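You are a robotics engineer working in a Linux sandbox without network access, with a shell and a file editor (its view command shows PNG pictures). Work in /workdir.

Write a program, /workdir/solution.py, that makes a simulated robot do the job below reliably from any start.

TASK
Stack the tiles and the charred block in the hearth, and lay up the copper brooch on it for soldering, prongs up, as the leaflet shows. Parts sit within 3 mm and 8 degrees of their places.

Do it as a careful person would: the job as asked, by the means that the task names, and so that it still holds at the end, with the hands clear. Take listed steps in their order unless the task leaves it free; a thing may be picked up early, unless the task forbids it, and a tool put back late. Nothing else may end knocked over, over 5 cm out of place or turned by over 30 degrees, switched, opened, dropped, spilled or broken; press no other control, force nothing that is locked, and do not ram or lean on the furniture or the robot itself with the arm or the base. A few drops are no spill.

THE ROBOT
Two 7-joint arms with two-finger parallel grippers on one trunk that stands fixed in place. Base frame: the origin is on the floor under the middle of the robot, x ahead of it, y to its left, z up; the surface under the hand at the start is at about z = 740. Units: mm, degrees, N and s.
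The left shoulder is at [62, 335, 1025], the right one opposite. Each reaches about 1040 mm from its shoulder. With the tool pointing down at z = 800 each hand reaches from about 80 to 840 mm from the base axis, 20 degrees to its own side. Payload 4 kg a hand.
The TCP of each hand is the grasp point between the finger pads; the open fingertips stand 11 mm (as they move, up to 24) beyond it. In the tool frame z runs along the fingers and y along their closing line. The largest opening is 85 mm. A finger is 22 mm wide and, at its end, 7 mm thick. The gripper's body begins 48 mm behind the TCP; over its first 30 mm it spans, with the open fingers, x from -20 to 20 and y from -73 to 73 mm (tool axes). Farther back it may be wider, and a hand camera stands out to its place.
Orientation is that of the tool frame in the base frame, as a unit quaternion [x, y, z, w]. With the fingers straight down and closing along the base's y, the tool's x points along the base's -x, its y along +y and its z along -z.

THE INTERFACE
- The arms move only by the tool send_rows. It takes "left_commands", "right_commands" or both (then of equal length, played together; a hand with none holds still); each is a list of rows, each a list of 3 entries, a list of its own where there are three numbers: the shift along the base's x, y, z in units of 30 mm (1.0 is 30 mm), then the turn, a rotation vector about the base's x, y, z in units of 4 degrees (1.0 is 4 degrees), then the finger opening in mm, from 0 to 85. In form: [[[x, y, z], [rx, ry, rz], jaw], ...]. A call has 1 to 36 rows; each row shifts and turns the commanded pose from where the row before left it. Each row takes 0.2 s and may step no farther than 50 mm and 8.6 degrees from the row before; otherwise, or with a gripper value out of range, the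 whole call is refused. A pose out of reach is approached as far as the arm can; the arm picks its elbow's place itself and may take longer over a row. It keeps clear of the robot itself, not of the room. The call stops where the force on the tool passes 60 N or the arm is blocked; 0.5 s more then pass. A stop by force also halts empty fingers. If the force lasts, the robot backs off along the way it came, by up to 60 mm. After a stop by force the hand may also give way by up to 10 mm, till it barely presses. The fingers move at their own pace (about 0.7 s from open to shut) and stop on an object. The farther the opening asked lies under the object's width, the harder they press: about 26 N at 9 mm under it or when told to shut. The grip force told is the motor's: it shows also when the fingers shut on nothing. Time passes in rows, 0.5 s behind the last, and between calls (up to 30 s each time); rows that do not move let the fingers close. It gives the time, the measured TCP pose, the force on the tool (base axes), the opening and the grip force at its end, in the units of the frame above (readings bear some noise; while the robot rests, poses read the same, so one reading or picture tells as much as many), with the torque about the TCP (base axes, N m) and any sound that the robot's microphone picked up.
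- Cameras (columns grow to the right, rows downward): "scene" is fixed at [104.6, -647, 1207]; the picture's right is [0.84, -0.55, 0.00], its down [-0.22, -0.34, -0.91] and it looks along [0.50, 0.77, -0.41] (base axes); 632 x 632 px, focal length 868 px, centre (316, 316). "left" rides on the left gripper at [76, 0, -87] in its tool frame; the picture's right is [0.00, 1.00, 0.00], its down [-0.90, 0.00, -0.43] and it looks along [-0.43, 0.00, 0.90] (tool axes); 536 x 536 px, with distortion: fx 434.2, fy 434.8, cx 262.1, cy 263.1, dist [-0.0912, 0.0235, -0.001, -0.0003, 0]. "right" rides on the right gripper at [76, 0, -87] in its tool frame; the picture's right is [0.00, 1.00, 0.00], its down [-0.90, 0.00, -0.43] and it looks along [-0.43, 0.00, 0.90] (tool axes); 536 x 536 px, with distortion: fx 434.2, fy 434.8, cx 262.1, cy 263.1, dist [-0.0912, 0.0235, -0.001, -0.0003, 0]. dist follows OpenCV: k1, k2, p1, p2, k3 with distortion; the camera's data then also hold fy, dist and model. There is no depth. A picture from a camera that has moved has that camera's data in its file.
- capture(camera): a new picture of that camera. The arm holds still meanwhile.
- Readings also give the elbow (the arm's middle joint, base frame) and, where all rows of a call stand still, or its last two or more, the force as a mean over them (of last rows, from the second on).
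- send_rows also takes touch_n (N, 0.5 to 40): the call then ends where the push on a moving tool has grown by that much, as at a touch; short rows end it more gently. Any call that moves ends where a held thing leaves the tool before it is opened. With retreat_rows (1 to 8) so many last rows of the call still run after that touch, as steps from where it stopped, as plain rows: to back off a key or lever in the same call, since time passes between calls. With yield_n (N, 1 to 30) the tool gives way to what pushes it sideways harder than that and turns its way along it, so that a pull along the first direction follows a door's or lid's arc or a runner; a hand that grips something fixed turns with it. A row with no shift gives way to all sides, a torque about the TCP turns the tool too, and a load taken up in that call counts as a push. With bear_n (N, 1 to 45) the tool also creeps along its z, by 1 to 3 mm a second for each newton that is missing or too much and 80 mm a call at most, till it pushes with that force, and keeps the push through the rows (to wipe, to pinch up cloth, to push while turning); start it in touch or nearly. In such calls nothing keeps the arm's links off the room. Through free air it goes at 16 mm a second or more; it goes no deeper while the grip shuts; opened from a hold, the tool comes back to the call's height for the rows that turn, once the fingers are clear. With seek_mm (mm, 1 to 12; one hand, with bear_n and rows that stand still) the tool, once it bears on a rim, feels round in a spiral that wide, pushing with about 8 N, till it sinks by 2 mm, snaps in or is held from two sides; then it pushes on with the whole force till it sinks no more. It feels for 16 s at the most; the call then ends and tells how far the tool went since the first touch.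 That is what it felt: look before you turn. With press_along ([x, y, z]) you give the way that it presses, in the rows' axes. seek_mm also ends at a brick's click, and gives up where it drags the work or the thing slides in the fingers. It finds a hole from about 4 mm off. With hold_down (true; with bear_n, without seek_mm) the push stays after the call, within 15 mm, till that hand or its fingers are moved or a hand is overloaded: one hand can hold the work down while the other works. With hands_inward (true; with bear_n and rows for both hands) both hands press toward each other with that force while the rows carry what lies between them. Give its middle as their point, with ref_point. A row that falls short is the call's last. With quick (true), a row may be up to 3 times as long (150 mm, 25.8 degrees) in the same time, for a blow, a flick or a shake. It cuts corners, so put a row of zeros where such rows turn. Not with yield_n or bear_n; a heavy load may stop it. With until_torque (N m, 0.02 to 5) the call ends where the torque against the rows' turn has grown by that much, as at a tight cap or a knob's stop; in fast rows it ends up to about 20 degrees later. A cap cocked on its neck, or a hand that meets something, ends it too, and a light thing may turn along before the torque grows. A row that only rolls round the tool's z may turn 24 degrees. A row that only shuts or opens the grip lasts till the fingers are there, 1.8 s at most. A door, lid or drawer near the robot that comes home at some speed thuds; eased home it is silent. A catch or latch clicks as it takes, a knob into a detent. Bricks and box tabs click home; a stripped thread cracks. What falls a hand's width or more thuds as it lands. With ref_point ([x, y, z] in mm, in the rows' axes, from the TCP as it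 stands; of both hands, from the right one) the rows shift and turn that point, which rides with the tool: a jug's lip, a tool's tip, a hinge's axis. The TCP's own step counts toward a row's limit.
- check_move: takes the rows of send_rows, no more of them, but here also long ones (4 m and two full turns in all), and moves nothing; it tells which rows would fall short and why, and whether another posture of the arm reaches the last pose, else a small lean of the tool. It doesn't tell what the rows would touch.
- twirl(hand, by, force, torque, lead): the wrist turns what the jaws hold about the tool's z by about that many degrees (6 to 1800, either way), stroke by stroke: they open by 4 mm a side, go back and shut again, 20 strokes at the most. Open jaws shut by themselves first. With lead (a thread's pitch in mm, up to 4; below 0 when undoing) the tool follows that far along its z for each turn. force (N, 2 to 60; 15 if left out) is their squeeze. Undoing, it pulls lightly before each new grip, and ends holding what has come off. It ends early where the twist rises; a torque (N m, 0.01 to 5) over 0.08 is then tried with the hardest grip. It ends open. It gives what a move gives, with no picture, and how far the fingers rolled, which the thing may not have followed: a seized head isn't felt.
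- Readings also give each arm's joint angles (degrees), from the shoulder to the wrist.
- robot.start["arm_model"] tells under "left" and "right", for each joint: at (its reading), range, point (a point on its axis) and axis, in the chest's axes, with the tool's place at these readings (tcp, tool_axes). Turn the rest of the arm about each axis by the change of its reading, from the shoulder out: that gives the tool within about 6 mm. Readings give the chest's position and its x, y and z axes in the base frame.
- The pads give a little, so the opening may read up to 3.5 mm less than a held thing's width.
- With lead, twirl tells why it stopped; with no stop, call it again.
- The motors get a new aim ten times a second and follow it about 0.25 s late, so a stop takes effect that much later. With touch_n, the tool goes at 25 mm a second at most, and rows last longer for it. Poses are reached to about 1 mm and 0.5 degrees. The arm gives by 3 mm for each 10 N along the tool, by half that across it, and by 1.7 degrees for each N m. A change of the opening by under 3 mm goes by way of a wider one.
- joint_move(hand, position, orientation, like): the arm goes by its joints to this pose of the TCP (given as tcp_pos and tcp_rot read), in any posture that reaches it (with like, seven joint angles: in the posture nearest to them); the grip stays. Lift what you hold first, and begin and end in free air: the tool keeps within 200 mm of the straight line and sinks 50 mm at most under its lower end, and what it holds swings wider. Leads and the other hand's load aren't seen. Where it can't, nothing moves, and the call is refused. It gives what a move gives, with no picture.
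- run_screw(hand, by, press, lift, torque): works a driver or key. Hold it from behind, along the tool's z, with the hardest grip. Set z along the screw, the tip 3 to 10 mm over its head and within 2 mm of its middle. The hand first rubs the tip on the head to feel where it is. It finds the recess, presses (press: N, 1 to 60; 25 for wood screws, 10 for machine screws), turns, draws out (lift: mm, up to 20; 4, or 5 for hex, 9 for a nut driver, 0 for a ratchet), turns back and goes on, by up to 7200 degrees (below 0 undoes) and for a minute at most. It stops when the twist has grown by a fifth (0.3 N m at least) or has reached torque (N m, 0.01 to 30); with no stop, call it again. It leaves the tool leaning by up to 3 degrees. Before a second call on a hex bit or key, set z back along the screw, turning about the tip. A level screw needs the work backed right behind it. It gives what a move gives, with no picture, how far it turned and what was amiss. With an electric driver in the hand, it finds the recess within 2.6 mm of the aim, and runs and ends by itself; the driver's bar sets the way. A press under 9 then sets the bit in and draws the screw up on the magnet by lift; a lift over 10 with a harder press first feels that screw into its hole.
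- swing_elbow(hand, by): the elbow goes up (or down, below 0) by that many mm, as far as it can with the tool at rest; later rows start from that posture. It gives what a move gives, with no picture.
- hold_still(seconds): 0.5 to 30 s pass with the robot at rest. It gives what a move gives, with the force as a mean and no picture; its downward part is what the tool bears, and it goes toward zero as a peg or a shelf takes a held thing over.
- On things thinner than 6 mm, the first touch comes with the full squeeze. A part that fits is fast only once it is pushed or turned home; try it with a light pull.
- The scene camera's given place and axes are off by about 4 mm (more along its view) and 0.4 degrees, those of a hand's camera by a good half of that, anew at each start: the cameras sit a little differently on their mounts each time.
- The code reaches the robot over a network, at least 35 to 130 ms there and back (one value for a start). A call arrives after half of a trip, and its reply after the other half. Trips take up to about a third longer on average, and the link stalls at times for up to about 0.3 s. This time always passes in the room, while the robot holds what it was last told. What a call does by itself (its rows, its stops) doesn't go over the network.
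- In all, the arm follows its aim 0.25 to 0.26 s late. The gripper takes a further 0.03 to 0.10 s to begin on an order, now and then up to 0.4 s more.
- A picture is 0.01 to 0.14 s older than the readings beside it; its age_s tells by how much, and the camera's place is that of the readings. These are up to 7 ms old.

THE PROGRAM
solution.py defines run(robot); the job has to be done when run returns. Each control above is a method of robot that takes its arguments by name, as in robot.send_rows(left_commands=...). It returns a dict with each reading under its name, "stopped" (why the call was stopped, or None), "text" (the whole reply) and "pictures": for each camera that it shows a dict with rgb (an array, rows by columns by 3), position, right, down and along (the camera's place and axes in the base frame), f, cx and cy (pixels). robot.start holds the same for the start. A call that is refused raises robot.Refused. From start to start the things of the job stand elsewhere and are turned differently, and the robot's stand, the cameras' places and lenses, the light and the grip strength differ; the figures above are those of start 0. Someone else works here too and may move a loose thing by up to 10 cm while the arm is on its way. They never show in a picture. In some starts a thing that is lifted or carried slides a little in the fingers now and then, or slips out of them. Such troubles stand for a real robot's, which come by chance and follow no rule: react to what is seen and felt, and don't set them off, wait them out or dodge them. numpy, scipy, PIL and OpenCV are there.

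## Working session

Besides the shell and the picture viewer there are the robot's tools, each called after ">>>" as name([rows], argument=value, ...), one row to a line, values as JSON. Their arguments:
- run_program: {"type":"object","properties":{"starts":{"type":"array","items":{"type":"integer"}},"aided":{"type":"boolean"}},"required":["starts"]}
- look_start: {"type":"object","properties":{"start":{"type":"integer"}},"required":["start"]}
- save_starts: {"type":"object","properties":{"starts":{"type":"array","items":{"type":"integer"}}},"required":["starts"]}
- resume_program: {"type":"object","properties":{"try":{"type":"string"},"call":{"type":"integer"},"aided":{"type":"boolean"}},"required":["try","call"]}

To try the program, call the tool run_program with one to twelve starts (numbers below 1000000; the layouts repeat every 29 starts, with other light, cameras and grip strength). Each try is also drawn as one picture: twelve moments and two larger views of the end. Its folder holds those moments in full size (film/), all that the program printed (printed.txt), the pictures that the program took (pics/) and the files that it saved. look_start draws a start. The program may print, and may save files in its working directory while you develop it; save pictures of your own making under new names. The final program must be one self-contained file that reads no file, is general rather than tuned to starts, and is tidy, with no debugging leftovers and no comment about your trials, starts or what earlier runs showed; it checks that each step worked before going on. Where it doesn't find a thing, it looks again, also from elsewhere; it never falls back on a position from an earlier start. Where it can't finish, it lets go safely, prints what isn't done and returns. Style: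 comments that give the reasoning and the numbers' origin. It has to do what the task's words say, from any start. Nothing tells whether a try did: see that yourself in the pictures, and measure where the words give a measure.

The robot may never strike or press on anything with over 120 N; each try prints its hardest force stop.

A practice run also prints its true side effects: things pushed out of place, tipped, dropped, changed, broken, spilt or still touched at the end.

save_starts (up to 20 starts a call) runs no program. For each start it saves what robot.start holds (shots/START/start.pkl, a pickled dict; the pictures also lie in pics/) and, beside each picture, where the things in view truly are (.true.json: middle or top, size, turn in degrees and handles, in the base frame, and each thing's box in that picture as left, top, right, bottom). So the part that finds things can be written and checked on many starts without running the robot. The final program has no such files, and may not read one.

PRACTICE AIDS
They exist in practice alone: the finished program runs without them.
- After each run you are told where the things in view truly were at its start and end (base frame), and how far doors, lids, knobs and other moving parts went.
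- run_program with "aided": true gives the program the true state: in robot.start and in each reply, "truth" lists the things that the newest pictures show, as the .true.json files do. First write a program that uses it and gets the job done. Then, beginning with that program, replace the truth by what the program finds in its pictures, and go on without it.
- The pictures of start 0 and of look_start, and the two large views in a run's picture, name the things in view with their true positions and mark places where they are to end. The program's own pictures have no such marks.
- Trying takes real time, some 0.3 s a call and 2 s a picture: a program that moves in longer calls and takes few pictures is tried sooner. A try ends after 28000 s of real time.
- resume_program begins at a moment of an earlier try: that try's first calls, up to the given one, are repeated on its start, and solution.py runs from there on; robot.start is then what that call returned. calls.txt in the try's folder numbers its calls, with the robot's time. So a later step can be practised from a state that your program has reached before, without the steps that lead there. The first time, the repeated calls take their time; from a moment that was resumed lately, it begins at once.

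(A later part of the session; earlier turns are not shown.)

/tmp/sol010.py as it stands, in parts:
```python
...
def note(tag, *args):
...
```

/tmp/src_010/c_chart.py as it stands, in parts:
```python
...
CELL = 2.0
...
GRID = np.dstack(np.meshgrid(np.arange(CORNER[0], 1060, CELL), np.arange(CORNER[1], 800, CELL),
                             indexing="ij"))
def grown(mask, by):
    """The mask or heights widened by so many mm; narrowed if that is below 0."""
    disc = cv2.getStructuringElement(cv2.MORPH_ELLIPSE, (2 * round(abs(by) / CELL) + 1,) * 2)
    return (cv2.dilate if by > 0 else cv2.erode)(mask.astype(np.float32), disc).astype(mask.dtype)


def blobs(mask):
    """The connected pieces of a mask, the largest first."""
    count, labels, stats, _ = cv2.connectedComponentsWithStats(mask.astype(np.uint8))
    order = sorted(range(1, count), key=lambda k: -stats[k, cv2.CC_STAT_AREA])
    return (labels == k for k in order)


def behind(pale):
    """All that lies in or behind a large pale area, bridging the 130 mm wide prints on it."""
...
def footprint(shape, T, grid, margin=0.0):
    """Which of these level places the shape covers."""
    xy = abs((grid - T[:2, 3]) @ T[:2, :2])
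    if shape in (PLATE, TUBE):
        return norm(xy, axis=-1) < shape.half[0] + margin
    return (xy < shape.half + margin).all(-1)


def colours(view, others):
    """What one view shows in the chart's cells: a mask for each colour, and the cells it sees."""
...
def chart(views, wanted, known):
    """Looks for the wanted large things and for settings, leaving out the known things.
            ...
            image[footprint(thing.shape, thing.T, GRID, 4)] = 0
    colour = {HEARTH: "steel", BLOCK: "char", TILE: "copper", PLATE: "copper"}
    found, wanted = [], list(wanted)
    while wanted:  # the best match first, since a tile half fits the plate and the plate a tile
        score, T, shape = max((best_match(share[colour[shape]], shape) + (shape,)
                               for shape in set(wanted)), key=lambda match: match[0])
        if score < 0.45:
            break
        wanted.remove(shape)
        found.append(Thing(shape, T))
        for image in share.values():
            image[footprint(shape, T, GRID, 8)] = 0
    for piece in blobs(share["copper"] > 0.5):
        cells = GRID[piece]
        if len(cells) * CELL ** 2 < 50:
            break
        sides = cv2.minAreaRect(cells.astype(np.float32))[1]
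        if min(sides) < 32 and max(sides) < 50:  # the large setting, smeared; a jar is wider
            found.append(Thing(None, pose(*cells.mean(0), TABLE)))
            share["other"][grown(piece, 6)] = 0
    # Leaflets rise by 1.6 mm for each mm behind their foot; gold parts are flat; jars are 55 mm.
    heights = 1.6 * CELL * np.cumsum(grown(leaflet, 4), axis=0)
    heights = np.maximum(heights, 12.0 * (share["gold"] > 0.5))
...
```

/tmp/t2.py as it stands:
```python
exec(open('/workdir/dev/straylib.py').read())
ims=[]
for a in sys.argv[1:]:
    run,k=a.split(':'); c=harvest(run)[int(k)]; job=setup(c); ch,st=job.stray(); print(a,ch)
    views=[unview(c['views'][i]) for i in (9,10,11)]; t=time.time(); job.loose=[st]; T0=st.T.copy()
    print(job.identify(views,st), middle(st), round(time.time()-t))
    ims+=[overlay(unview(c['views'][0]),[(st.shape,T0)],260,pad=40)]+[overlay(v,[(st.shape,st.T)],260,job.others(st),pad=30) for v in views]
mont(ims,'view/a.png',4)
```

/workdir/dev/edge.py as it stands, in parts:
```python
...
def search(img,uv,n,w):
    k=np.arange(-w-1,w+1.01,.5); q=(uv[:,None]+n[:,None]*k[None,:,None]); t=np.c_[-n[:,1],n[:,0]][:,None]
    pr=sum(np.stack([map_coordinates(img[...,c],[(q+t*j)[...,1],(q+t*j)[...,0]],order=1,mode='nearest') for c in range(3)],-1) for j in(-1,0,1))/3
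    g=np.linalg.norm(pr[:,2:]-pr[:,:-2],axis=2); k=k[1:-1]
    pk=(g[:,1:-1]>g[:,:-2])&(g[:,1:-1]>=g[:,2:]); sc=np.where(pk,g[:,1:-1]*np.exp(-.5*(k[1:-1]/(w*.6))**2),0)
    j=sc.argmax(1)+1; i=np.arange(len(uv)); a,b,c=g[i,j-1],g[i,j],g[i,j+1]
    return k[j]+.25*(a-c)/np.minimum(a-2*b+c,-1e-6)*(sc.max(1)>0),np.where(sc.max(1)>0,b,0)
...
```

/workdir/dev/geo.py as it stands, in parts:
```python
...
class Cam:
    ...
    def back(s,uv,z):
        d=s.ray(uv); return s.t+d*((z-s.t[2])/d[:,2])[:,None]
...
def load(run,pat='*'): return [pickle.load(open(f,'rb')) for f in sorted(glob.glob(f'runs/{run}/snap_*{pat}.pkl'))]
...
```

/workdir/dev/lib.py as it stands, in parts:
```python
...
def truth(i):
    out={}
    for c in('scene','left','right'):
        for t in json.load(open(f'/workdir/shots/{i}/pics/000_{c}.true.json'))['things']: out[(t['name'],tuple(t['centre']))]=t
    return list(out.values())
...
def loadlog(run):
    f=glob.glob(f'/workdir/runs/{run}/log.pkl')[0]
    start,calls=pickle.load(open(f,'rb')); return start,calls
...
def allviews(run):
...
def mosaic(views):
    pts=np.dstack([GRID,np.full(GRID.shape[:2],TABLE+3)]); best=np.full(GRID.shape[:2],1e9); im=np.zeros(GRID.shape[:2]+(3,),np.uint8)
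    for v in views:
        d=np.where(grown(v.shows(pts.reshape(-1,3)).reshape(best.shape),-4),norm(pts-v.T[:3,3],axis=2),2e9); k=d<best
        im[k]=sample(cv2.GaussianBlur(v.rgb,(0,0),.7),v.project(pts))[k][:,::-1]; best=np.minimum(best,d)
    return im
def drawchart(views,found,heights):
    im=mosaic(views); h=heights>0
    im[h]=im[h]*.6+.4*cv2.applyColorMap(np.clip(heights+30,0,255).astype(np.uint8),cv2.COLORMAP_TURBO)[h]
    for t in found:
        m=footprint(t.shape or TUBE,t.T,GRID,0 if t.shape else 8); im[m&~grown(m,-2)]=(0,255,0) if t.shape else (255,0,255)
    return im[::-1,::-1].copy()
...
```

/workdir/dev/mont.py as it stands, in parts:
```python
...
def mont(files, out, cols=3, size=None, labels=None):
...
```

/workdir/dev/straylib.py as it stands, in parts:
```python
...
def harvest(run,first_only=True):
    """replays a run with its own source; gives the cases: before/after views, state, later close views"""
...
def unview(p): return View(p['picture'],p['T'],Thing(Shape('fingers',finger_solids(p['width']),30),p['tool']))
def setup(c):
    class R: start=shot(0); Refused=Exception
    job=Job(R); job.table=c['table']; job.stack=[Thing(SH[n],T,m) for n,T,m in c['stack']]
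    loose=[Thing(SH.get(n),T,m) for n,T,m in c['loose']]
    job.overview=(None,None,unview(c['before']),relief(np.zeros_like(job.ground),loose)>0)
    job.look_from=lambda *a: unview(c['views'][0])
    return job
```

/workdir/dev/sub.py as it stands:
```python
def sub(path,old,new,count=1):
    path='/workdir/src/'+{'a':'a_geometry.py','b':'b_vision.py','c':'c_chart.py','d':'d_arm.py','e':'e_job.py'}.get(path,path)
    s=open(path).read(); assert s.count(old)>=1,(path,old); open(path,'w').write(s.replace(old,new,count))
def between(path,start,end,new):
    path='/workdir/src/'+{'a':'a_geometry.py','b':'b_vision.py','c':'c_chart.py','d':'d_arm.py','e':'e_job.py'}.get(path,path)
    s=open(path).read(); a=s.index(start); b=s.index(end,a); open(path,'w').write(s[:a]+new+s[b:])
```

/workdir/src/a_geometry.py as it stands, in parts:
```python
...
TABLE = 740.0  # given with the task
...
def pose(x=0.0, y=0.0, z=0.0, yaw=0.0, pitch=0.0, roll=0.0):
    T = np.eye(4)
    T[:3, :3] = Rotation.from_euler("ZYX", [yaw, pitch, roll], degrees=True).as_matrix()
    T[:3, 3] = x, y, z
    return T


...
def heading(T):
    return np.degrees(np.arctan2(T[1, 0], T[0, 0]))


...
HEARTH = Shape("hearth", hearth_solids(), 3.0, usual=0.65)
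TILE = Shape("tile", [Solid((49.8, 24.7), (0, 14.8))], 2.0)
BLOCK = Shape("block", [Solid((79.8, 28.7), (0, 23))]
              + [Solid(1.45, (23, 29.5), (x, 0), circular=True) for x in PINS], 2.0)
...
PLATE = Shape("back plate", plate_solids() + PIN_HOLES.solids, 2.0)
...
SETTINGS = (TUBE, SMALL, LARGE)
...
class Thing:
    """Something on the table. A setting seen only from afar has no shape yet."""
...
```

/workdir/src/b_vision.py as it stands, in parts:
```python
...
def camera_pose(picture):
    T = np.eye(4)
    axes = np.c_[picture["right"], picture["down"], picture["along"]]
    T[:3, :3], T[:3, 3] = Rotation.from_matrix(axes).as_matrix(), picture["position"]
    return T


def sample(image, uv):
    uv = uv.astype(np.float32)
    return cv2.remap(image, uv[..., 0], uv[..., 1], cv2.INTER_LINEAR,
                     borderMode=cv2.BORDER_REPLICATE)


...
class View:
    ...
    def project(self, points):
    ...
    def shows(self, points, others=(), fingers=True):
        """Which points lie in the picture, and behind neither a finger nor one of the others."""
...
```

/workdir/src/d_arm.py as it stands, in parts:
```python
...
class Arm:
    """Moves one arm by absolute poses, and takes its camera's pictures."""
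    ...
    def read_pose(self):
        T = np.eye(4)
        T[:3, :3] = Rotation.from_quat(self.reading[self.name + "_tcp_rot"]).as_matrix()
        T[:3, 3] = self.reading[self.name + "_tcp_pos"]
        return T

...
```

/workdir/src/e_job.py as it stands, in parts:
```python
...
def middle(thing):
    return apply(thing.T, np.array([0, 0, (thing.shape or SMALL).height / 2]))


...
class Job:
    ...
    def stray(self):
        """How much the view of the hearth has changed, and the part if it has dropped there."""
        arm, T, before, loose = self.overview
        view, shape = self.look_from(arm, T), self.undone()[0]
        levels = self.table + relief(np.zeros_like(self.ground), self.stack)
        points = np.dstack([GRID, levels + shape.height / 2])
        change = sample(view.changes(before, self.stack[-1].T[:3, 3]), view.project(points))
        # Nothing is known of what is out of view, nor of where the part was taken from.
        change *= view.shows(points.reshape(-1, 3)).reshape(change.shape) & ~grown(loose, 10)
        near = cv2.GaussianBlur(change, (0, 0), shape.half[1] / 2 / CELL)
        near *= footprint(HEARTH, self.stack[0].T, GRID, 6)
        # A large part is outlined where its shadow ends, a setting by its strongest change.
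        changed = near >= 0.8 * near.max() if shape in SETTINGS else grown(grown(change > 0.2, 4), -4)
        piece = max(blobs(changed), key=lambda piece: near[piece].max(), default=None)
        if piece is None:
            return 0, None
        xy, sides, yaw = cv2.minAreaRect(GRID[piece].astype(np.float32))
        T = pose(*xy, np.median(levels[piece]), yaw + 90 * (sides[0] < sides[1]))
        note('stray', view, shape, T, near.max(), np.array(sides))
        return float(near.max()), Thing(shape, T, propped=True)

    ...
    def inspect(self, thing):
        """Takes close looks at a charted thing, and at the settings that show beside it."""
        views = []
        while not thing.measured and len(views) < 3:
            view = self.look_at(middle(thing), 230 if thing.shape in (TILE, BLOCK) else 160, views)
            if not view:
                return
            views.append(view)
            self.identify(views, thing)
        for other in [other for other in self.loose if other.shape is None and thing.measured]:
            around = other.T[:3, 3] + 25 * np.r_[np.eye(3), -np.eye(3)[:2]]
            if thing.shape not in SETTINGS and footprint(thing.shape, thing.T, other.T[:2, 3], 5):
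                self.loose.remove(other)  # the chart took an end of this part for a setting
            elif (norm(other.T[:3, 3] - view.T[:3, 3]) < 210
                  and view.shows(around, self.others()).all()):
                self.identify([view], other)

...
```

```bash
cd /workdir && cat > /tmp/e1.py <<'E'
exec(open('/workdir/dev/sub.py').read())
sub('e','''        near *= footprint(HEARTH, self.stack[0].T, GRID, 6)
        # A large part is outlined where its shadow ends, a setting by its strongest change.
        changed = near >= 0.8 * near.max() if shape in SETTINGS else grown(grown(change > 0.2, 4), -4)
        piece = max(blobs(changed), key=lambda piece: near[piece].max(), default=None)
''','''        over = near * footprint(HEARTH, self.stack[0].T, GRID, 6)
        # A large part is outlined where its shadow ends, a setting by its strongest change.
        changed = near >= 0.8 * over.max() if shape in SETTINGS else grown(grown(change > 0.2, 4), -4)
        piece = max(blobs(changed), key=lambda piece: over[piece].max(), default=None)
''')
sub('e','''        note('stray', view, shape, T, near.max(), np.array(sides))
        return float(near.max()), Thing(shape, T, propped=True)''','''        note('stray', view, shape, T, over.max(), np.array(sides))
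        return float(over.max()), Thing(shape, T, propped=True)''')
sub('e','''            if thing.shape not in SETTINGS and footprint(thing.shape, thing.T, other.T[:2, 3], 5):
                self.loose.remove(other)  # the chart took an end of this part for a setting
''','''            if footprint(thing.shape, pose(*middle(thing), heading(thing.T)), other.T[:2, 3], 5):
                self.loose.remove(other)  # the chart took a piece of this part for a setting
''')
E
python /tmp/e1.py && timeout 500 python /tmp/t2.py 015_start12:0 015_start14:1; grep -n "survey\|wall" runs/015*/notes.txt | cut -c1-420
```

```text
  0 stray tube  [644.   -83.   740.35  90.  ] s=0.73 [14.  8.]
015_start12:0 0.7317422032356262
  0 identify tube  [642.95 -84.86 739.13  90.  ] s=0.94 3 [('tub', 0.94), ('tub', 0.36)]  PROPPED
True [642.94 -84.89 746.13] 1
  0 stray tube  [580.   -56.   740.37  90.  ] s=0.37 [16. 16.]
015_start14:1 0.36858808994293213
  0 identify tube  [582.66 -58.59 746.63   0.59] s=0.90 3 [('tub', 0.4), ('tub', 0.89)] TILT 90 PROPPED
True [575.66 -58.65 746.61] 1
runs/015_start12/notes.txt:3: 18 wall 582.0
runs/015_start12/notes.txt:4: 18 survey 13 13 [('heart', 608, 16), ('tile', 406, 62), ('back ', 722, -94), ('tile', 440, 270), ('block', 660, 284), ('?', 538, -147), ('?', 711, 74), ('?', 595, -128), ('?', 720, -201), ('?', 484, -147), ('?', 516, -79), ('?', 477, -270), ('?', 633, -324), ('?', 442, -188)]
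runs/015_start12/notes.txt:146:199 wall 586.0
runs/015_start12/notes.txt:147:199 survey 17 9 [('?', 902, 15), ('?', 962, -122), ('?', 711, 76), ('?', 828, 16), ('?', 539, -145), ('?', 485, -145), ('?', 634, -321), ('?', 478, -268), ('?', 517, -77), ('?', 597, -126), ('?', 442, -187), ('?', 860, 22), ('?', 899, -144), ('?', 899, -79), ('?', 969, -92), ('?', 975, -71)]
runs/015_start14/notes.txt:3: 18 wall 586.0
runs/015_start14/notes.txt:4: 18 survey 13 13 [('heart', 660, 18), ('back ', 736, -182), ('tile', 556, 174), ('tile', 616, 312), ('block', 754, 242), ('?', 618, -135), ('?', 698, -105), ('?', 789, 0), ('?', 654, 209), ('?', 579, -155), ('?', 530, -301), ('?', 572, 38), ('?', 482, 22), ('?', 574, -97)]
runs/015_start14/notes.txt:153:195 wall 590.0
runs/015_start14/notes.txt:154:195 survey 9 9 [('?', 617, -134), ('?', 652, 210), ('?', 697, -104), ('?', 496, -77), ('?', 481, 22), ('?', 787, 2), ('?', 529, -299), ('?', 579, -154), ('?', 572, -96)]
runs/015_start14/notes.txt:186:258 wall 588.0
runs/015_start14/notes.txt:187:258 survey 9 8 [('?', 616, -134), ('?', 652, 210), ('?', 697, -103), ('?', 496, -77), ('?', 481, 22), ('?', 529, -299), ('?', 574, -59), ('?', 578, -154)]
```

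```bash
cd /workdir && cat > /tmp/t7.py <<'E'
exec(open('/workdir/dev/straylib.py').read())
c=harvest('015_start12')[0]; job=setup(c)
views=[unview(c['views'][i]) for i in range(1,9)]
found,h,wall=chart(views,[],job.stack)
print(len(found))
im=drawchart(views,found,h)
seen, masks = zip(*(colours(view, job.stack) for view in views))
card=sum(s&m['card'] for s,m in zip(seen,masks))/np.maximum(sum(seen),1)
cv2.imwrite('view/a.png',np.vstack([mosaic(views)[::-1,::-1],im,cv2.cvtColor((card*255).astype(np.uint8)[::-1,::-1],cv2.COLOR_GRAY2BGR)]))
mont([v.rgb.astype(np.uint8)[:,:,::-1] for v in views],'view/b.png',4)
E
timeout 300 python /tmp/t7.py
```

```text
17
```

View /workdir/view/a.png

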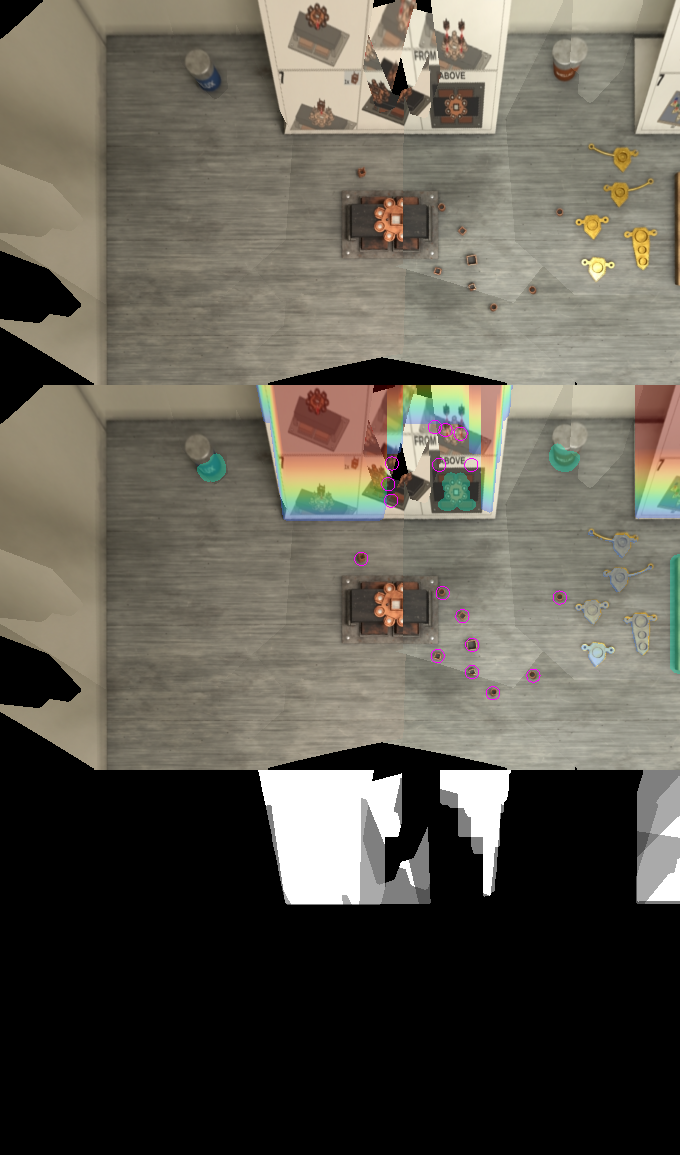

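```bash
cd /workdir && cat >> /tmp/t7.py <<'E'
ims=[]
for v,s,m in zip(views,seen,masks):
    points = np.dstack([GRID, np.full(GRID.shape[:2], TABLE + 7)])
    im=sample(cv2.GaussianBlur(v.rgb,(0,0),.8),v.project(points)).astype(np.uint8)[...,::-1].copy()
    r, g, b = np.moveaxis(np.log(im[...,::-1]+6.),2,0); table=s&(GRID[...,0]<740)
    red, yellow, light = (c - np.median(c[table]) for c in (r - g, g - b, g))
    tint = cv2.GaussianBlur(np.minimum(red, 0.06), (0, 0), 1.5)
    pale=s&~m['copper']&~m['gold']&(light > 0.2) & (light + 15 * tint > 0.7)
    im[~s]=0; im[pale,0]=255; im[pale,2]//=2; e=m['card']&~grown(m['card'],-4); im[e]=(0,0,255)
    ims.append(im[::-1,::-1][:300])
cv2.imwrite('view/b.png',np.vstack([np.hstack(ims[i:i+2]) for i in range(0,8,2)]))
E
timeout 300 python /tmp/t7.py
```

```text
17
```

View /workdir/view/b.png

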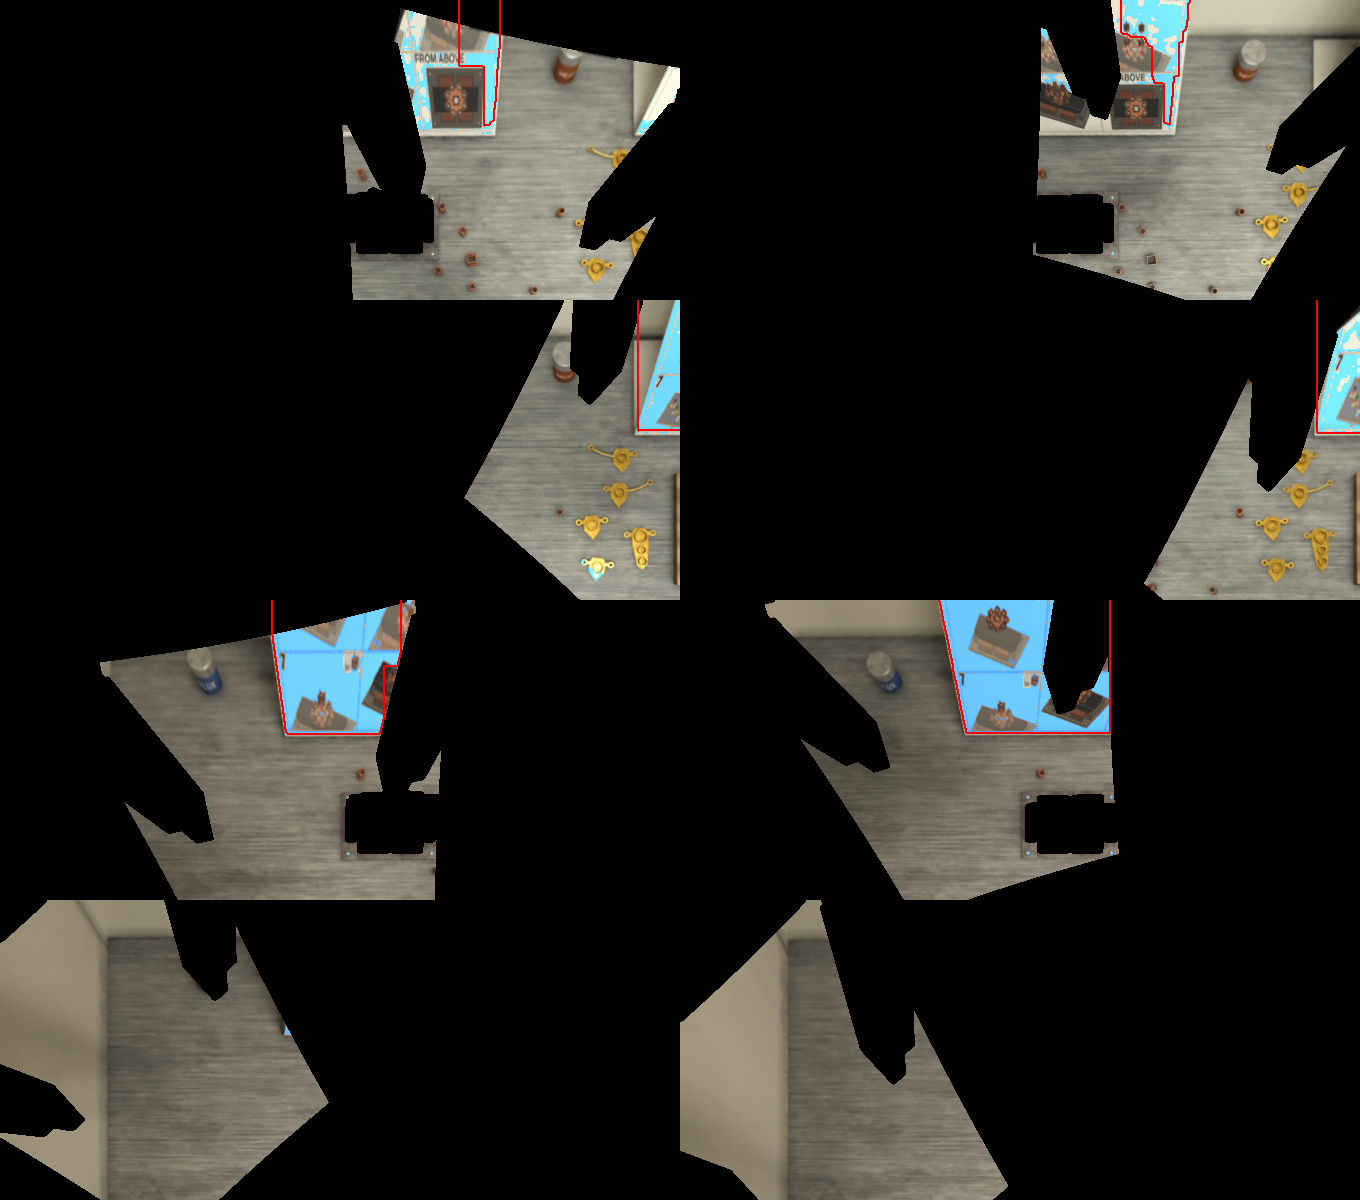

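```bash
cd /workdir && cat > /tmp/t8.py <<'E'
exec(open('/workdir/dev/straylib.py').read())
import re
out={}
for d in sorted(glob.glob('runs/*')):
    run=os.path.basename(d)
    if not os.path.exists(d+'/notes.txt') or not os.path.exists(d+'/log.pkl'): continue
    txt=open(d+'/notes.txt').read(); m=re.search(r"'heart', (\d+), (-?\d+)",txt)
    if not m: continue
    ends=[int(l.split()[0]) for l in txt.splitlines() if len(l.split())>1 and l.split()[1]=='survey']
    vs=allviews(run)
    for e in ends[:3]:
        got=[v for v in vs if v.call<=e][-8:]
        out[run,e]=((int(m[1]),int(m[2])),[dict(picture=v.picture,T=v.T,tool=v.fingers.T,width=85) for v in got])
    print(run,ends,flush=True)
pickle.dump(out,open('dev/surveys.pkl','wb'))
E
timeout 570 python /tmp/t8.py; ls -la dev/surveys.pkl
```

```text
009_start0 [18, 92, 116, 379]
009_start1 [19, 81, 102, 124, 145]
009_start13 [18, 120, 146, 173, 363]
009_start19 [18, 79, 126, 180, 241, 298, 334, 370, 406]
010_start1 [19, 118, 300, 406]
010_start18 [18, 104, 156, 409, 450, 473, 496]
010_start19 [18, 87, 145, 375]
010_start2 [18, 164]
010_start22 [17, 83]
010_start28 [18, 251]
010_start3 [18, 427]bash:  5709 Killed                     timeout 570 python /tmp/t8.py
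ls: cannot access 'dev/surveys.pkl': No such file or directory
```

```bash
cd /workdir && cat > /tmp/t8.py <<'E'
exec(open('/workdir/dev/straylib.py').read())
import re
out={}
for d in sorted(glob.glob('runs/*')):
    run=os.path.basename(d)
    if not os.path.exists(d+'/notes.txt') or not os.path.exists(d+'/log.pkl'): continue
    txt=open(d+'/notes.txt').read(); m=re.search(r"'heart', (\d+), (-?\d+)",txt)
    if not m: continue
    ends=[int(l.split()[0]) for l in txt.splitlines() if len(l.split())>1 and l.split()[1]=='survey']
    start,calls=loadlog(run); mount={h:inv(Arm(type('R',(),dict(start=start)),h).read_pose())@camera_pose(start['pictures'][h]) for h in('left','right')}
    for e in ends[:3]:
        got=[c for c in calls[:e] if c[0]=='capture'][-8:]; vs=[]
        for _,kw,r in got:
            p=dict(r['pictures'][kw['camera']]); T=camera_pose(p); vs.append(dict(picture=p,T=T,tool=T@inv(mount[kw['camera']]),width=85))
        out[run,e]=((int(m[1]),int(m[2])),vs)
    del calls
print(len(out))
pickle.dump(out,open('dev/surveys.pkl','wb'))
E
timeout 570 python /tmp/t8.py; ls -la dev/surveys.pkl
cat > dev/surv.py <<'E'
exec(open('/workdir/dev/straylib.py').read())
SURV=pickle.load(open('/workdir/dev/surveys.pkl','rb'))
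def sviews(key): return [unview(dict(p,picture=dict(p['picture'],rgb=cv2.imdecode(p['picture']['rgb'],1)))) for p in SURV[key][1]]
E
cat > /tmp/t9.py <<'E'
exec(open('/workdir/dev/surv.py').read())
X,Y=GRID[...,0],GRID[...,1]; done=set()
for key,((hx,hy),_) in SURV.items():
    if key[0] in done: continue
    done.add(key[0]); rows=[]
    for v in sviews(key):
        points = np.dstack([GRID, np.full(GRID.shape[:2], TABLE + 7)])
        s=grown(v.shows(points.reshape(-1,3)).reshape(X.shape),-4)
        r, g, b = np.moveaxis(sample(np.log(cv2.GaussianBlur(v.rgb, (0, 0), 0.8) + 6), v.project(points)), 2, 0); table=s&(X<740)
        red, yellow, light = (c - np.median(c[table]) for c in (r - g, g - b, g))
        tint = cv2.GaussianBlur(np.minimum(red, 0.06), (0, 0), 1.5)
        ok=s&(red<0.16)&~(yellow > np.maximum(red, 0) + 0.22)
        card=ok&(X>hx+182)&(X<hx+230)&(abs(Y-hy)<190); tab=ok&(X<hx+170)&(Y<hy+540)&(Y>hy-380)&~((abs(X-hx)<80)&(abs(Y-hy)<110))&(X>390)
        if card.sum()>1200:
            k=card&(light>np.percentile(light[card],80)-0.1)
            lo=grown(light.astype(np.float32),-2); sc=grown((light+15*tint).astype(np.float32),-2)
            rows.append((np.median(light[k]),np.median(tint[k]),np.median(yellow[k]),np.median((light+15*tint)[k]),np.exp(np.median(g[k]))-6,np.percentile(lo[tab],98),np.percentile(sc[tab],98),np.percentile(sc[tab],99.8)))
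    rows=np.array(rows); print(key[0],'card light %.2f tint %.3f yel %.2f sum %.2f'%tuple(rows[:,:4].min(0)),'g %.0f'%rows[:,4].max(),'| table light %.2f sum %.2f %.2f'%tuple(rows[:,5:].max(0)))
E
timeout 500 python /tmp/t9.py
```

```text
58
-rw-r--r-- 1 agent agent 173431763 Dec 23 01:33 dev/surveys.pkl
009_start0 card light 0.39 tint 0.019 yel -0.01 sum 0.74 g 208 | table light 0.58 sum 0.88 1.14
009_start1 card light 0.32 tint 0.029 yel -0.00 sum 0.82 g 190 | table light 0.18 sum 0.23 1.29
009_start13 card light 0.50 tint 0.027 yel 0.00 sum 0.90 g 191 | table light 0.23 sum 0.25 1.14
009_start19 card light 0.38 tint 0.024 yel 0.01 sum 0.81 g 188 | table light 0.29 sum 0.29 1.01
010_start1 card light 0.32 tint 0.029 yel -0.00 sum 0.82 g 192 | table light 0.18 sum 0.24 1.31
010_start18 card light 0.30 tint 0.024 yel 0.00 sum 0.81 g 169 | table light 0.28 sum 0.27 0.81
010_start19 card light 0.39 tint 0.023 yel 0.01 sum 0.80 g 188 | table light 0.29 sum 0.28 1.03
010_start2 card light 0.49 tint 0.022 yel -0.00 sum 0.83 g 202 | table light 0.24 sum 0.40 0.86
010_start22 card light 0.36 tint 0.022 yel 0.00 sum 0.75 g 243 | table light 0.25 sum 0.32 0.97
010_start28 card light 0.35 tint 0.024 yel 0.01 sum 0.75 g 160 | table light 0.24 sum 0.24 0.80
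010_start3 card light 0.33 tint 0.024 yel 0.00 sum 0.73 g 187 | table light 0.32 sum 0.32 1.02
010_start5 card light 0.34 tint 0.017 yel -0.00 sum 0.65 g 211 | table light 0.26 sum 0.25 0.51
010_start8 card light 0.50 tint 0.022 yel 0.01 sum 0.83 g 176 | table light 0.25 sum 0.32 0.86
010_start9 card light 0.36 tint 0.027 yel 0.01 sum 0.88 g 198 | table light 0.26 sum 0.29 0.96
011_start0 card light 0.40 tint 0.019 yel -0.01 sum 0.73 g 207 | table light 0.59 sum 0.88 1.15
011_start3 card light 0.33 tint 0.024 yel 0.00 sum 0.72 g 184 | table light 0.31 sum 0.31 1.02
012_start4 card light 0.30 tint 0.024 yel 0.01 sum 0.71 g 190 | table light 0.24 sum 0.23 0.94
012_start7 card light 0.38 tint 0.021 yel -0.00 sum 0.74 g 177 | table light 0.23 sum 0.25 0.99
013_start10 card light 0.34 tint 0.027 yel 0.00 sum 0.75 g 212 | table light 0.28 sum 0.27 0.95
014_start11 card light 0.36 tint 0.026 yel 0.01 sum 0.81 g 187 | table light 0.25 sum 0.26 1.09
014_start6 card light 0.31 tint 0.021 yel -0.00 sum 0.68 g 152 | table light 0.30 sum 0.25 0.98
015_start12 card light 0.36 tint 0.019 yel -0.00 sum 0.73 g 216 | table light 0.24 sum 0.23 0.92
015_start14 card light 0.46 tint 0.024 yel 0.01 sum 0.84 g 206 | table light 0.25 sum 0.24 0.85
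```

```bash
cd /workdir && cat > /tmp/t10.py <<'E'
exec(open('/workdir/dev/surv.py').read())
import inspect
src=open('/workdir/src/c_chart.py').read()
X,Y=GRID[...,0],GRID[...,1]
ths=[float(a) for a in sys.argv[1:]]
for key,((hx,hy),_) in SURV.items():
    views=sviews(key); line=[]
    for th in ths:
        exec(src.replace('15 * tint > 0.7','15 * tint > %g'%th))
        seen,masks=zip(*(colours(v,[]) for v in views))
        vote=sum(s&m['card'] for s,m in zip(seen,masks))/np.maximum(sum(seen),1); leaf=behind(vote>0.65)
        want=(X>hx+186)&(X<hx+250)&(abs(Y-hy)<200); tab=(X<hx+165)&(Y<hy+540)&(Y>hy-440)
        per=[(s&m['card']&tab).sum()*4 for s,m in zip(seen,masks)]; perw=[(m['card']&s&want).sum()/(s&want).sum() for s,m in zip(seen,masks) if (s&want).sum()>500]
        line.append('%.2f %.2f %5d %5d'%((leaf&want).sum()/want.sum(),min(perw),(leaf&tab).sum()*4,max(per)))
    print('%-12s %3d'%key,' | '.join(line),flush=True)
E
timeout 570 python /tmp/t10.py 0.7 0.55 0.45 | awk '{ if ($3<0.99 || $4<0.95 || $5+$6+$10+$11+$15+$16>0 || $9<0.97) print }'
```

```text
009_start0    18 1.00 0.59 23596 26192 | 1.00 0.75 29268 29132 | 1.00 0.93 29612 29684
009_start0    92 1.00 0.58 12832 20632 | 1.00 0.84 28688 23256 | 1.00 0.84 28920 23456
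009_start0   116 1.00 0.84 24608 24592 | 1.00 0.95 28792 29192 | 1.00 0.95 29056 29460
009_start1    19 1.00 0.00     0     0 | 1.00 0.00     0     0 | 1.00 0.00 28024 22468
009_start1    81 1.00 0.56     0     0 | 1.00 0.56     0     0 | 1.00 0.56 10504  7736
009_start1   102 1.00 0.00     0     0 | 1.00 0.00     0     0 | 1.00 0.00     0     0
009_start13   18 1.00 0.21     0     0 | 1.00 0.86     0     0 | 1.00 0.86     0     0
009_start13  120 1.00 0.00     0     0 | 1.00 0.00     0     0 | 1.00 0.00     0     0
009_start13  146 1.00 0.14     0     0 | 1.00 0.72     0     0 | 1.00 0.72     0     0
009_start19   18 0.86 0.00     0     0 | 0.88 0.00     0     0 | 0.89 0.00     0     0
009_start19   79 0.85 0.38     0     0 | 0.88 0.70     0     0 | 0.89 0.71     0     0
009_start19  126 0.86 0.00     0     0 | 0.86 0.00     0     0 | 0.86 0.00     0     0
010_start1    19 1.00 0.00     0     0 | 1.00 0.00     0     0 | 1.00 0.00 30360 23872
010_start1   118 1.00 0.55     0     0 | 1.00 0.56     0     0 | 1.00 0.56 11672  8540
010_start1   300 1.00 0.00     0     0 | 1.00 0.00     0     0 | 1.00 0.00     0     0
010_start18   18 0.88 0.00   280   384 | 0.88 0.40   336   516 | 0.88 0.40   392   540
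010_start18  104 0.86 0.52   180   248 | 0.88 0.61   284   336 | 0.88 0.61   308   380
010_start18  156 0.88 0.61   184   284 | 0.88 0.62   264   464 | 0.88 0.62   348   472
010_start19   18 0.83 0.00     0     0 | 0.85 0.00     0     0 | 0.85 0.00     0     0
010_start19   87 0.82 0.35     0     0 | 0.84 0.66     0     0 | 0.84 0.66     0     0
010_start19  145 0.81 0.00     0     0 | 0.83 0.00     0     0 | 0.83 0.00     0     0
010_start2    18 1.00 0.21   800  1132 | 1.00 0.96  1200  1776 | 1.00 0.96  1452  1796
010_start2   164 0.97 0.00   788   884 | 0.97 0.83  1280  1388 | 0.97 0.83  1424  1408
010_start22   17 0.98 0.17    12   444 | 0.98 0.95    60   560 | 0.98 0.95    92   600
010_start22   83 0.98 0.18    12   316 | 0.98 0.19    56   388 | 0.98 0.19   224   412
010_start28   18 0.95 0.74     0     0 | 0.96 0.77     0     0 | 0.96 0.77     0     0
010_start28  251 0.93 0.30     0     0 | 0.95 0.91     0     0 | 0.95 0.91     0     0
010_start3    18 0.98 0.14     0     0 | 0.99 0.95     0     0 | 0.99 0.95     0     0
010_start3   427 0.96 0.00     0     0 | 0.98 0.17     0     0 | 0.98 0.17     0     0
010_start5    18 0.90 0.46     0     0 | 0.97 0.77     0     0 | 0.98 0.78     0     0
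010_start5   124 0.45 0.00     0     0 | 0.96 0.49     0     0 | 0.97 0.92     0     0
010_start5   268 0.94 0.00     0     0 | 0.98 0.53     0     0 | 0.98 0.86     0     0
010_start8    17 0.98 0.30   684  1120 | 0.98 0.90  1772  1416 | 0.98 0.90  1920  1564
010_start8    95 0.97 0.49   380   652 | 0.97 0.53  1180  1020 | 0.97 0.53  1320  1144
010_start9    18 0.94 0.00    24   216 | 0.95 0.00   100   312 | 0.95 0.00   100   320
010_start9   157 0.94 0.84    16    96 | 0.94 0.84    28   144 | 0.94 0.84    28   144
011_start0    18 1.00 0.47 23688 26252 | 1.00 0.76 29212 29468 | 1.00 0.93 29504 29724
011_start0    90 0.91 0.59 13672 21856 | 1.00 0.82 28840 23880 | 1.00 0.82 29024 24048
011_start0   124 1.00 0.83 22372 25116 | 1.00 0.94 28796 29476 | 1.00 0.94 29036 29708
011_start3    18 0.98 0.14     0     0 | 0.99 0.94     0     0 | 0.99 0.94     0     0
011_start3    90 0.98 0.16     0     0 | 0.98 0.18     0     0 | 0.98 0.18     0     0
011_start3   123 0.98 0.12     0     0 | 0.99 0.93     0     0 | 0.99 0.93     0     0
012_start4    18 1.00 0.08     0     0 | 1.00 0.84     0     0 | 1.00 0.88     0     0
012_start4    86 1.00 0.83     0     0 | 1.00 0.83     0     0 | 1.00 0.83     0     0
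012_start4   122 1.00 0.71     0     0 | 1.00 0.71     0     0 | 1.00 0.71     0     0
012_start7    18 0.90 0.80     0     0 | 0.94 0.89     0     0 | 0.94 0.91     0     0
012_start7    89 0.89 0.56     0     0 | 0.93 0.86     0     0 | 0.94 0.86     0     0
012_start7   124 0.90 0.78     0     0 | 0.94 0.86     0     0 | 0.94 0.91     0     0
013_start10   18 0.97 0.34     0     0 | 0.98 0.40     0     0 | 0.98 0.40     0     0
013_start10  123 0.89 0.46     0     0 | 0.98 0.83     0     0 | 1.00 0.85     0     0
013_start10  214 0.86 0.42     0     0 | 0.98 0.81     0     0 | 1.00 0.83     0     0
014_start11   22 0.88 0.33     0     0 | 0.88 0.34     0     0 | 0.88 0.34     0     0
014_start6    23 0.96 0.08     0     0 | 0.98 0.87     0     0 | 0.98 0.88     0     0
015_start12   18 1.00 0.84     0     0 | 1.00 0.91     0     0 | 1.00 0.97     0     0
015_start12  199 0.49 0.05     0     0 | 1.00 0.13     0     0 | 1.00 0.22     0     0
015_start14   18 0.86 0.42     0     0 | 0.87 0.78     0     0 | 0.87 0.78     0     0
015_start14  195 0.82 0.62     0     0 | 0.86 0.63     0     0 | 0.86 0.63     0     0
015_start14  258 0.82 0.51     0     0 | 0.86 0.62     0     0 | 0.86 0.62     0     0
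```

```bash
cd /workdir && sed -i 's/15 \* tint > 0.7/15 * tint > 0.55/' src/c_chart.py && cat > /tmp/t11.py <<'E'
exec(open('/workdir/dev/surv.py').read())
ims=[]
for a in sys.argv[1:]:
    run,e=a.split(':'); views=sviews((run,int(e)))
    found,h,wall=chart(views,[HEARTH,TILE,TILE,BLOCK,PLATE],[]); ims.append(drawchart(views,found,h))
cv2.imwrite('view/a.png',np.vstack([np.hstack(ims[i:i+2]) for i in range(0,len(ims),2)]))
E
timeout 300 python /tmp/t11.py 009_start0:18 009_start1:19 010_start5:124 015_start14:195 010_start8:17 015_start12:199
```

```text
(no output)
```

View /workdir/view/a.png

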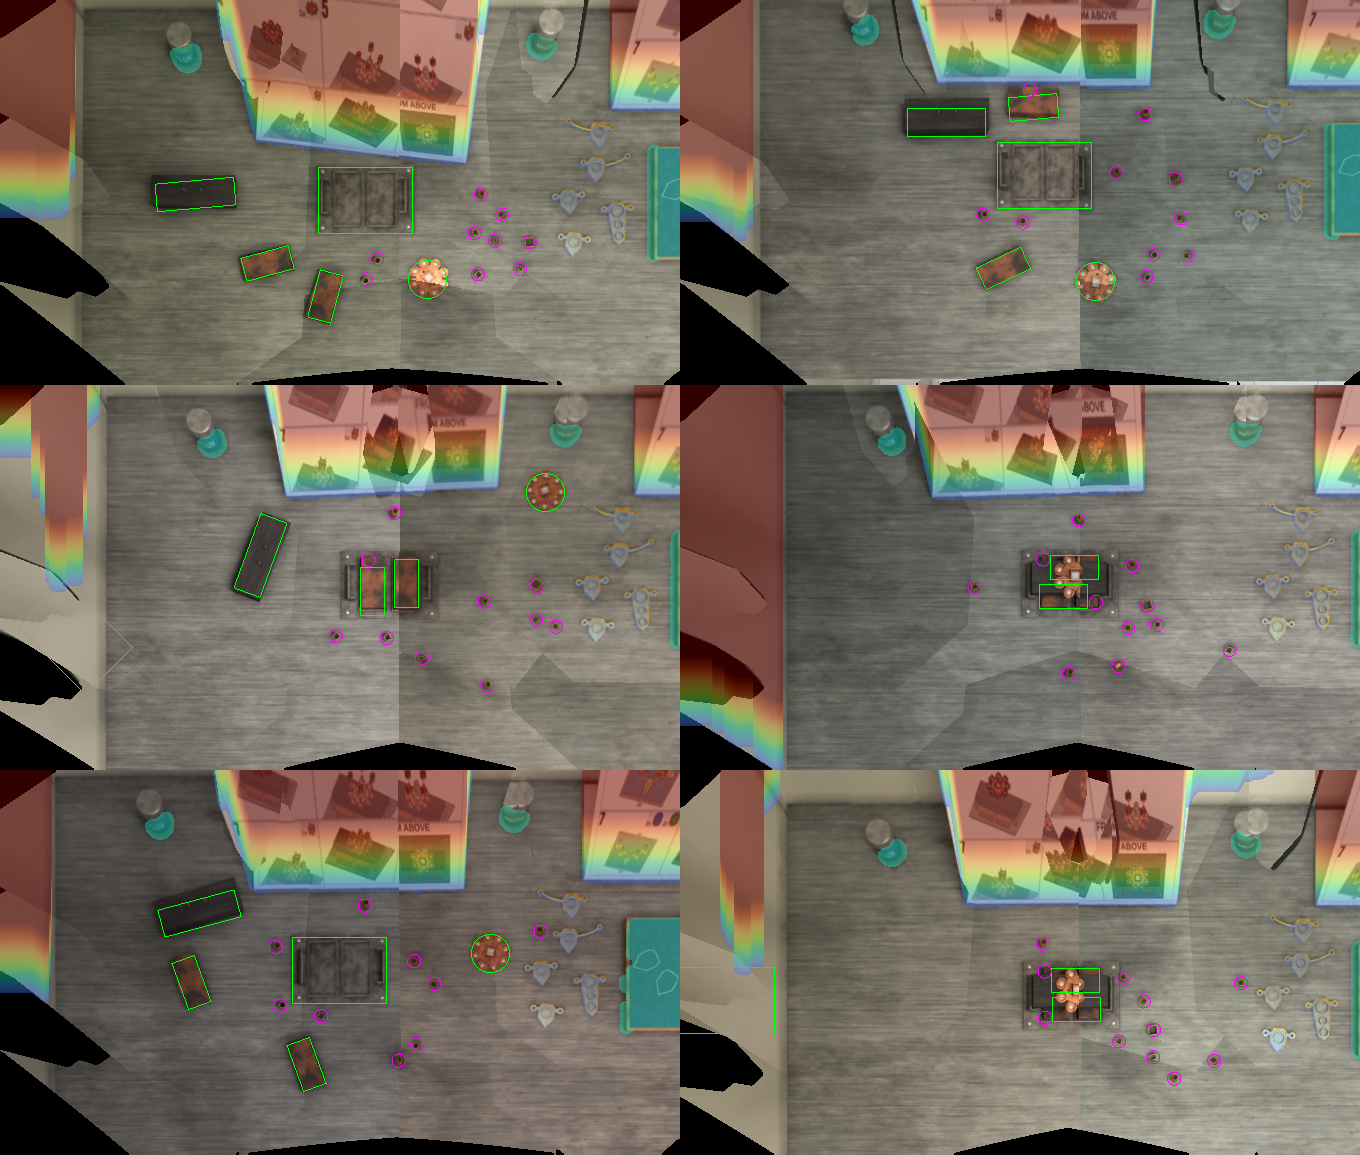

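```bash
cd /workdir && cat > /tmp/e1.py <<'E'
exec(open('/workdir/dev/sub.py').read())
sub('c','''    card = behind(seen & ~copper & ~gold & (light > 0.2) & (light + 15 * tint > 0.55))
''','''    # Card is both lighter and warmer: that sum is over 0.65 on it and under 0.4 on the table.
    # The floor before the table is pale too, but the leaflets stand at the back.
    pale = (light > 0.2) & (light + 15 * tint > 0.55) & (GRID[..., 0] > 500)
    card = behind(seen & pale & ~copper & ~gold)
''')
E
python /tmp/e1.py; cat > /tmp/t12.py <<'E'
exec(open('/workdir/dev/surv.py').read())
src=open('/workdir/src/c_chart.py').read()
src=src.replace("        if len(cells) * CELL ** 2 < 50:","        AREAS.append((len(cells)*4,*cells.mean(0).round().astype(int).tolist()))\n        if len(cells) * CELL ** 2 < 8:").replace("        wanted.remove(shape)","        wanted.remove(shape); SC.append((shape.name[:2],round(float(score),2)))")
exec(src); done=set()
for key in SURV:
    lay=key[0].split('start')[1]
    if lay in done: continue
    done.add(lay); AREAS=[]; SC=[]
    found,h,wall=chart(sviews(key),[HEARTH,HEARTH,TILE,TILE,BLOCK,PLATE],[])
    tr=np.array([t['centre'][:2] for t in truth(int(lay)) if 'setting' in t['name']])
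    real=[a[0] for a in AREAS if len(tr) and norm(tr-a[1:],axis=1).min()<14]; other=[a for a in AREAS if a[0]>=16 and (not len(tr) or norm(tr-a[1:],axis=1).min()>=14)]
    print(lay,SC,len(real),real[-3:],[o for o in other if o[0]<900],flush=True)
E
timeout 570 python /tmp/t12.py | cut -c1-330
```

```text
0 [('he', 0.82), ('ti', 0.72), ('ti', 0.71), ('ba', 0.69), ('bl', 0.64)] 9 [172, 168, 152] []
1 [('he', 0.77), ('ti', 0.74), ('ba', 0.69), ('bl', 0.65), ('ti', 0.64)] 9 [180, 156, 152] [(252, 879, 99)]
13 [('he', 0.84), ('ti', 0.74), ('ba', 0.73), ('ti', 0.69), ('bl', 0.62)] 9 [232, 176, 120] []
19 [('he', 0.83), ('ba', 0.75), ('ti', 0.66), ('bl', 0.65), ('ti', 0.6), ('he', 0.48)] 9 [188, 168, 152] [(552, 875, 227)]
18 [('he', 0.84), ('ba', 0.79), ('ti', 0.75), ('bl', 0.73), ('ti', 0.7)] 9 [164, 148, 96] [(324, 600, 608)]
2 [('he', 0.78), ('ba', 0.74), ('ti', 0.72), ('ti', 0.63), ('bl', 0.61)] 9 [220, 188, 136] []
22 [('he', 0.83), ('ti', 0.74), ('ba', 0.72), ('ti', 0.72), ('bl', 0.67), ('he', 0.47)] 9 [168, 164, 108] []
28 [('he', 0.82), ('ti', 0.76), ('ba', 0.74), ('ti', 0.7), ('bl', 0.64)] 9 [176, 144, 132] [(348, 791, 216), (16, 806, 189)]
3 [('he', 0.84), ('ti', 0.77), ('ti', 0.77), ('ba', 0.77), ('bl', 0.72)] 10 [124, 96, 68] []
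5 [('he', 0.82), ('ba', 0.77), ('ti', 0.74), ('ti', 0.69), ('bl', 0.66)] 9 [168, 164, 148] []
8 [('he', 0.79), ('ba', 0.76), ('ti', 0.72), ('ti', 0.72), ('bl', 0.65)] 9 [196, 180, 156] []
9 [('he', 0.8), ('ba', 0.74), ('ti', 0.74), ('ti', 0.73), ('bl', 0.64)] 11 [60, 28, 4] []
4 [('he', 0.82), ('ba', 0.76), ('ti', 0.74), ('ti', 0.73), ('bl', 0.66)] 9 [180, 172, 100] []
7 [('he', 0.81), ('ba', 0.73), ('ti', 0.73), ('ti', 0.69), ('bl', 0.64)] 9 [152, 132, 120] []
10 [('he', 0.85), ('ti', 0.79), ('bl', 0.77), ('ba', 0.74), ('ti', 0.74), ('he', 0.61)] 9 [180, 176, 176] []
11 [('he', 0.83), ('ti', 0.77), ('ba', 0.75), ('ti', 0.7), ('bl', 0.64)] 9 [176, 156, 120] []
6 [('he', 0.83), ('ti', 0.77), ('ba', 0.77), ('ti', 0.71), ('bl', 0.65)] 9 [160, 136, 116] []
12 [('he', 0.82), ('ti', 0.76), ('ba', 0.74), ('ti', 0.72), ('bl', 0.66)] 9 [192, 188, 136] []
14 [('he', 0.84), ('ba', 0.75), ('ti', 0.74), ('ti', 0.71), ('bl', 0.64)] 9 [172, 168, 164] []
```

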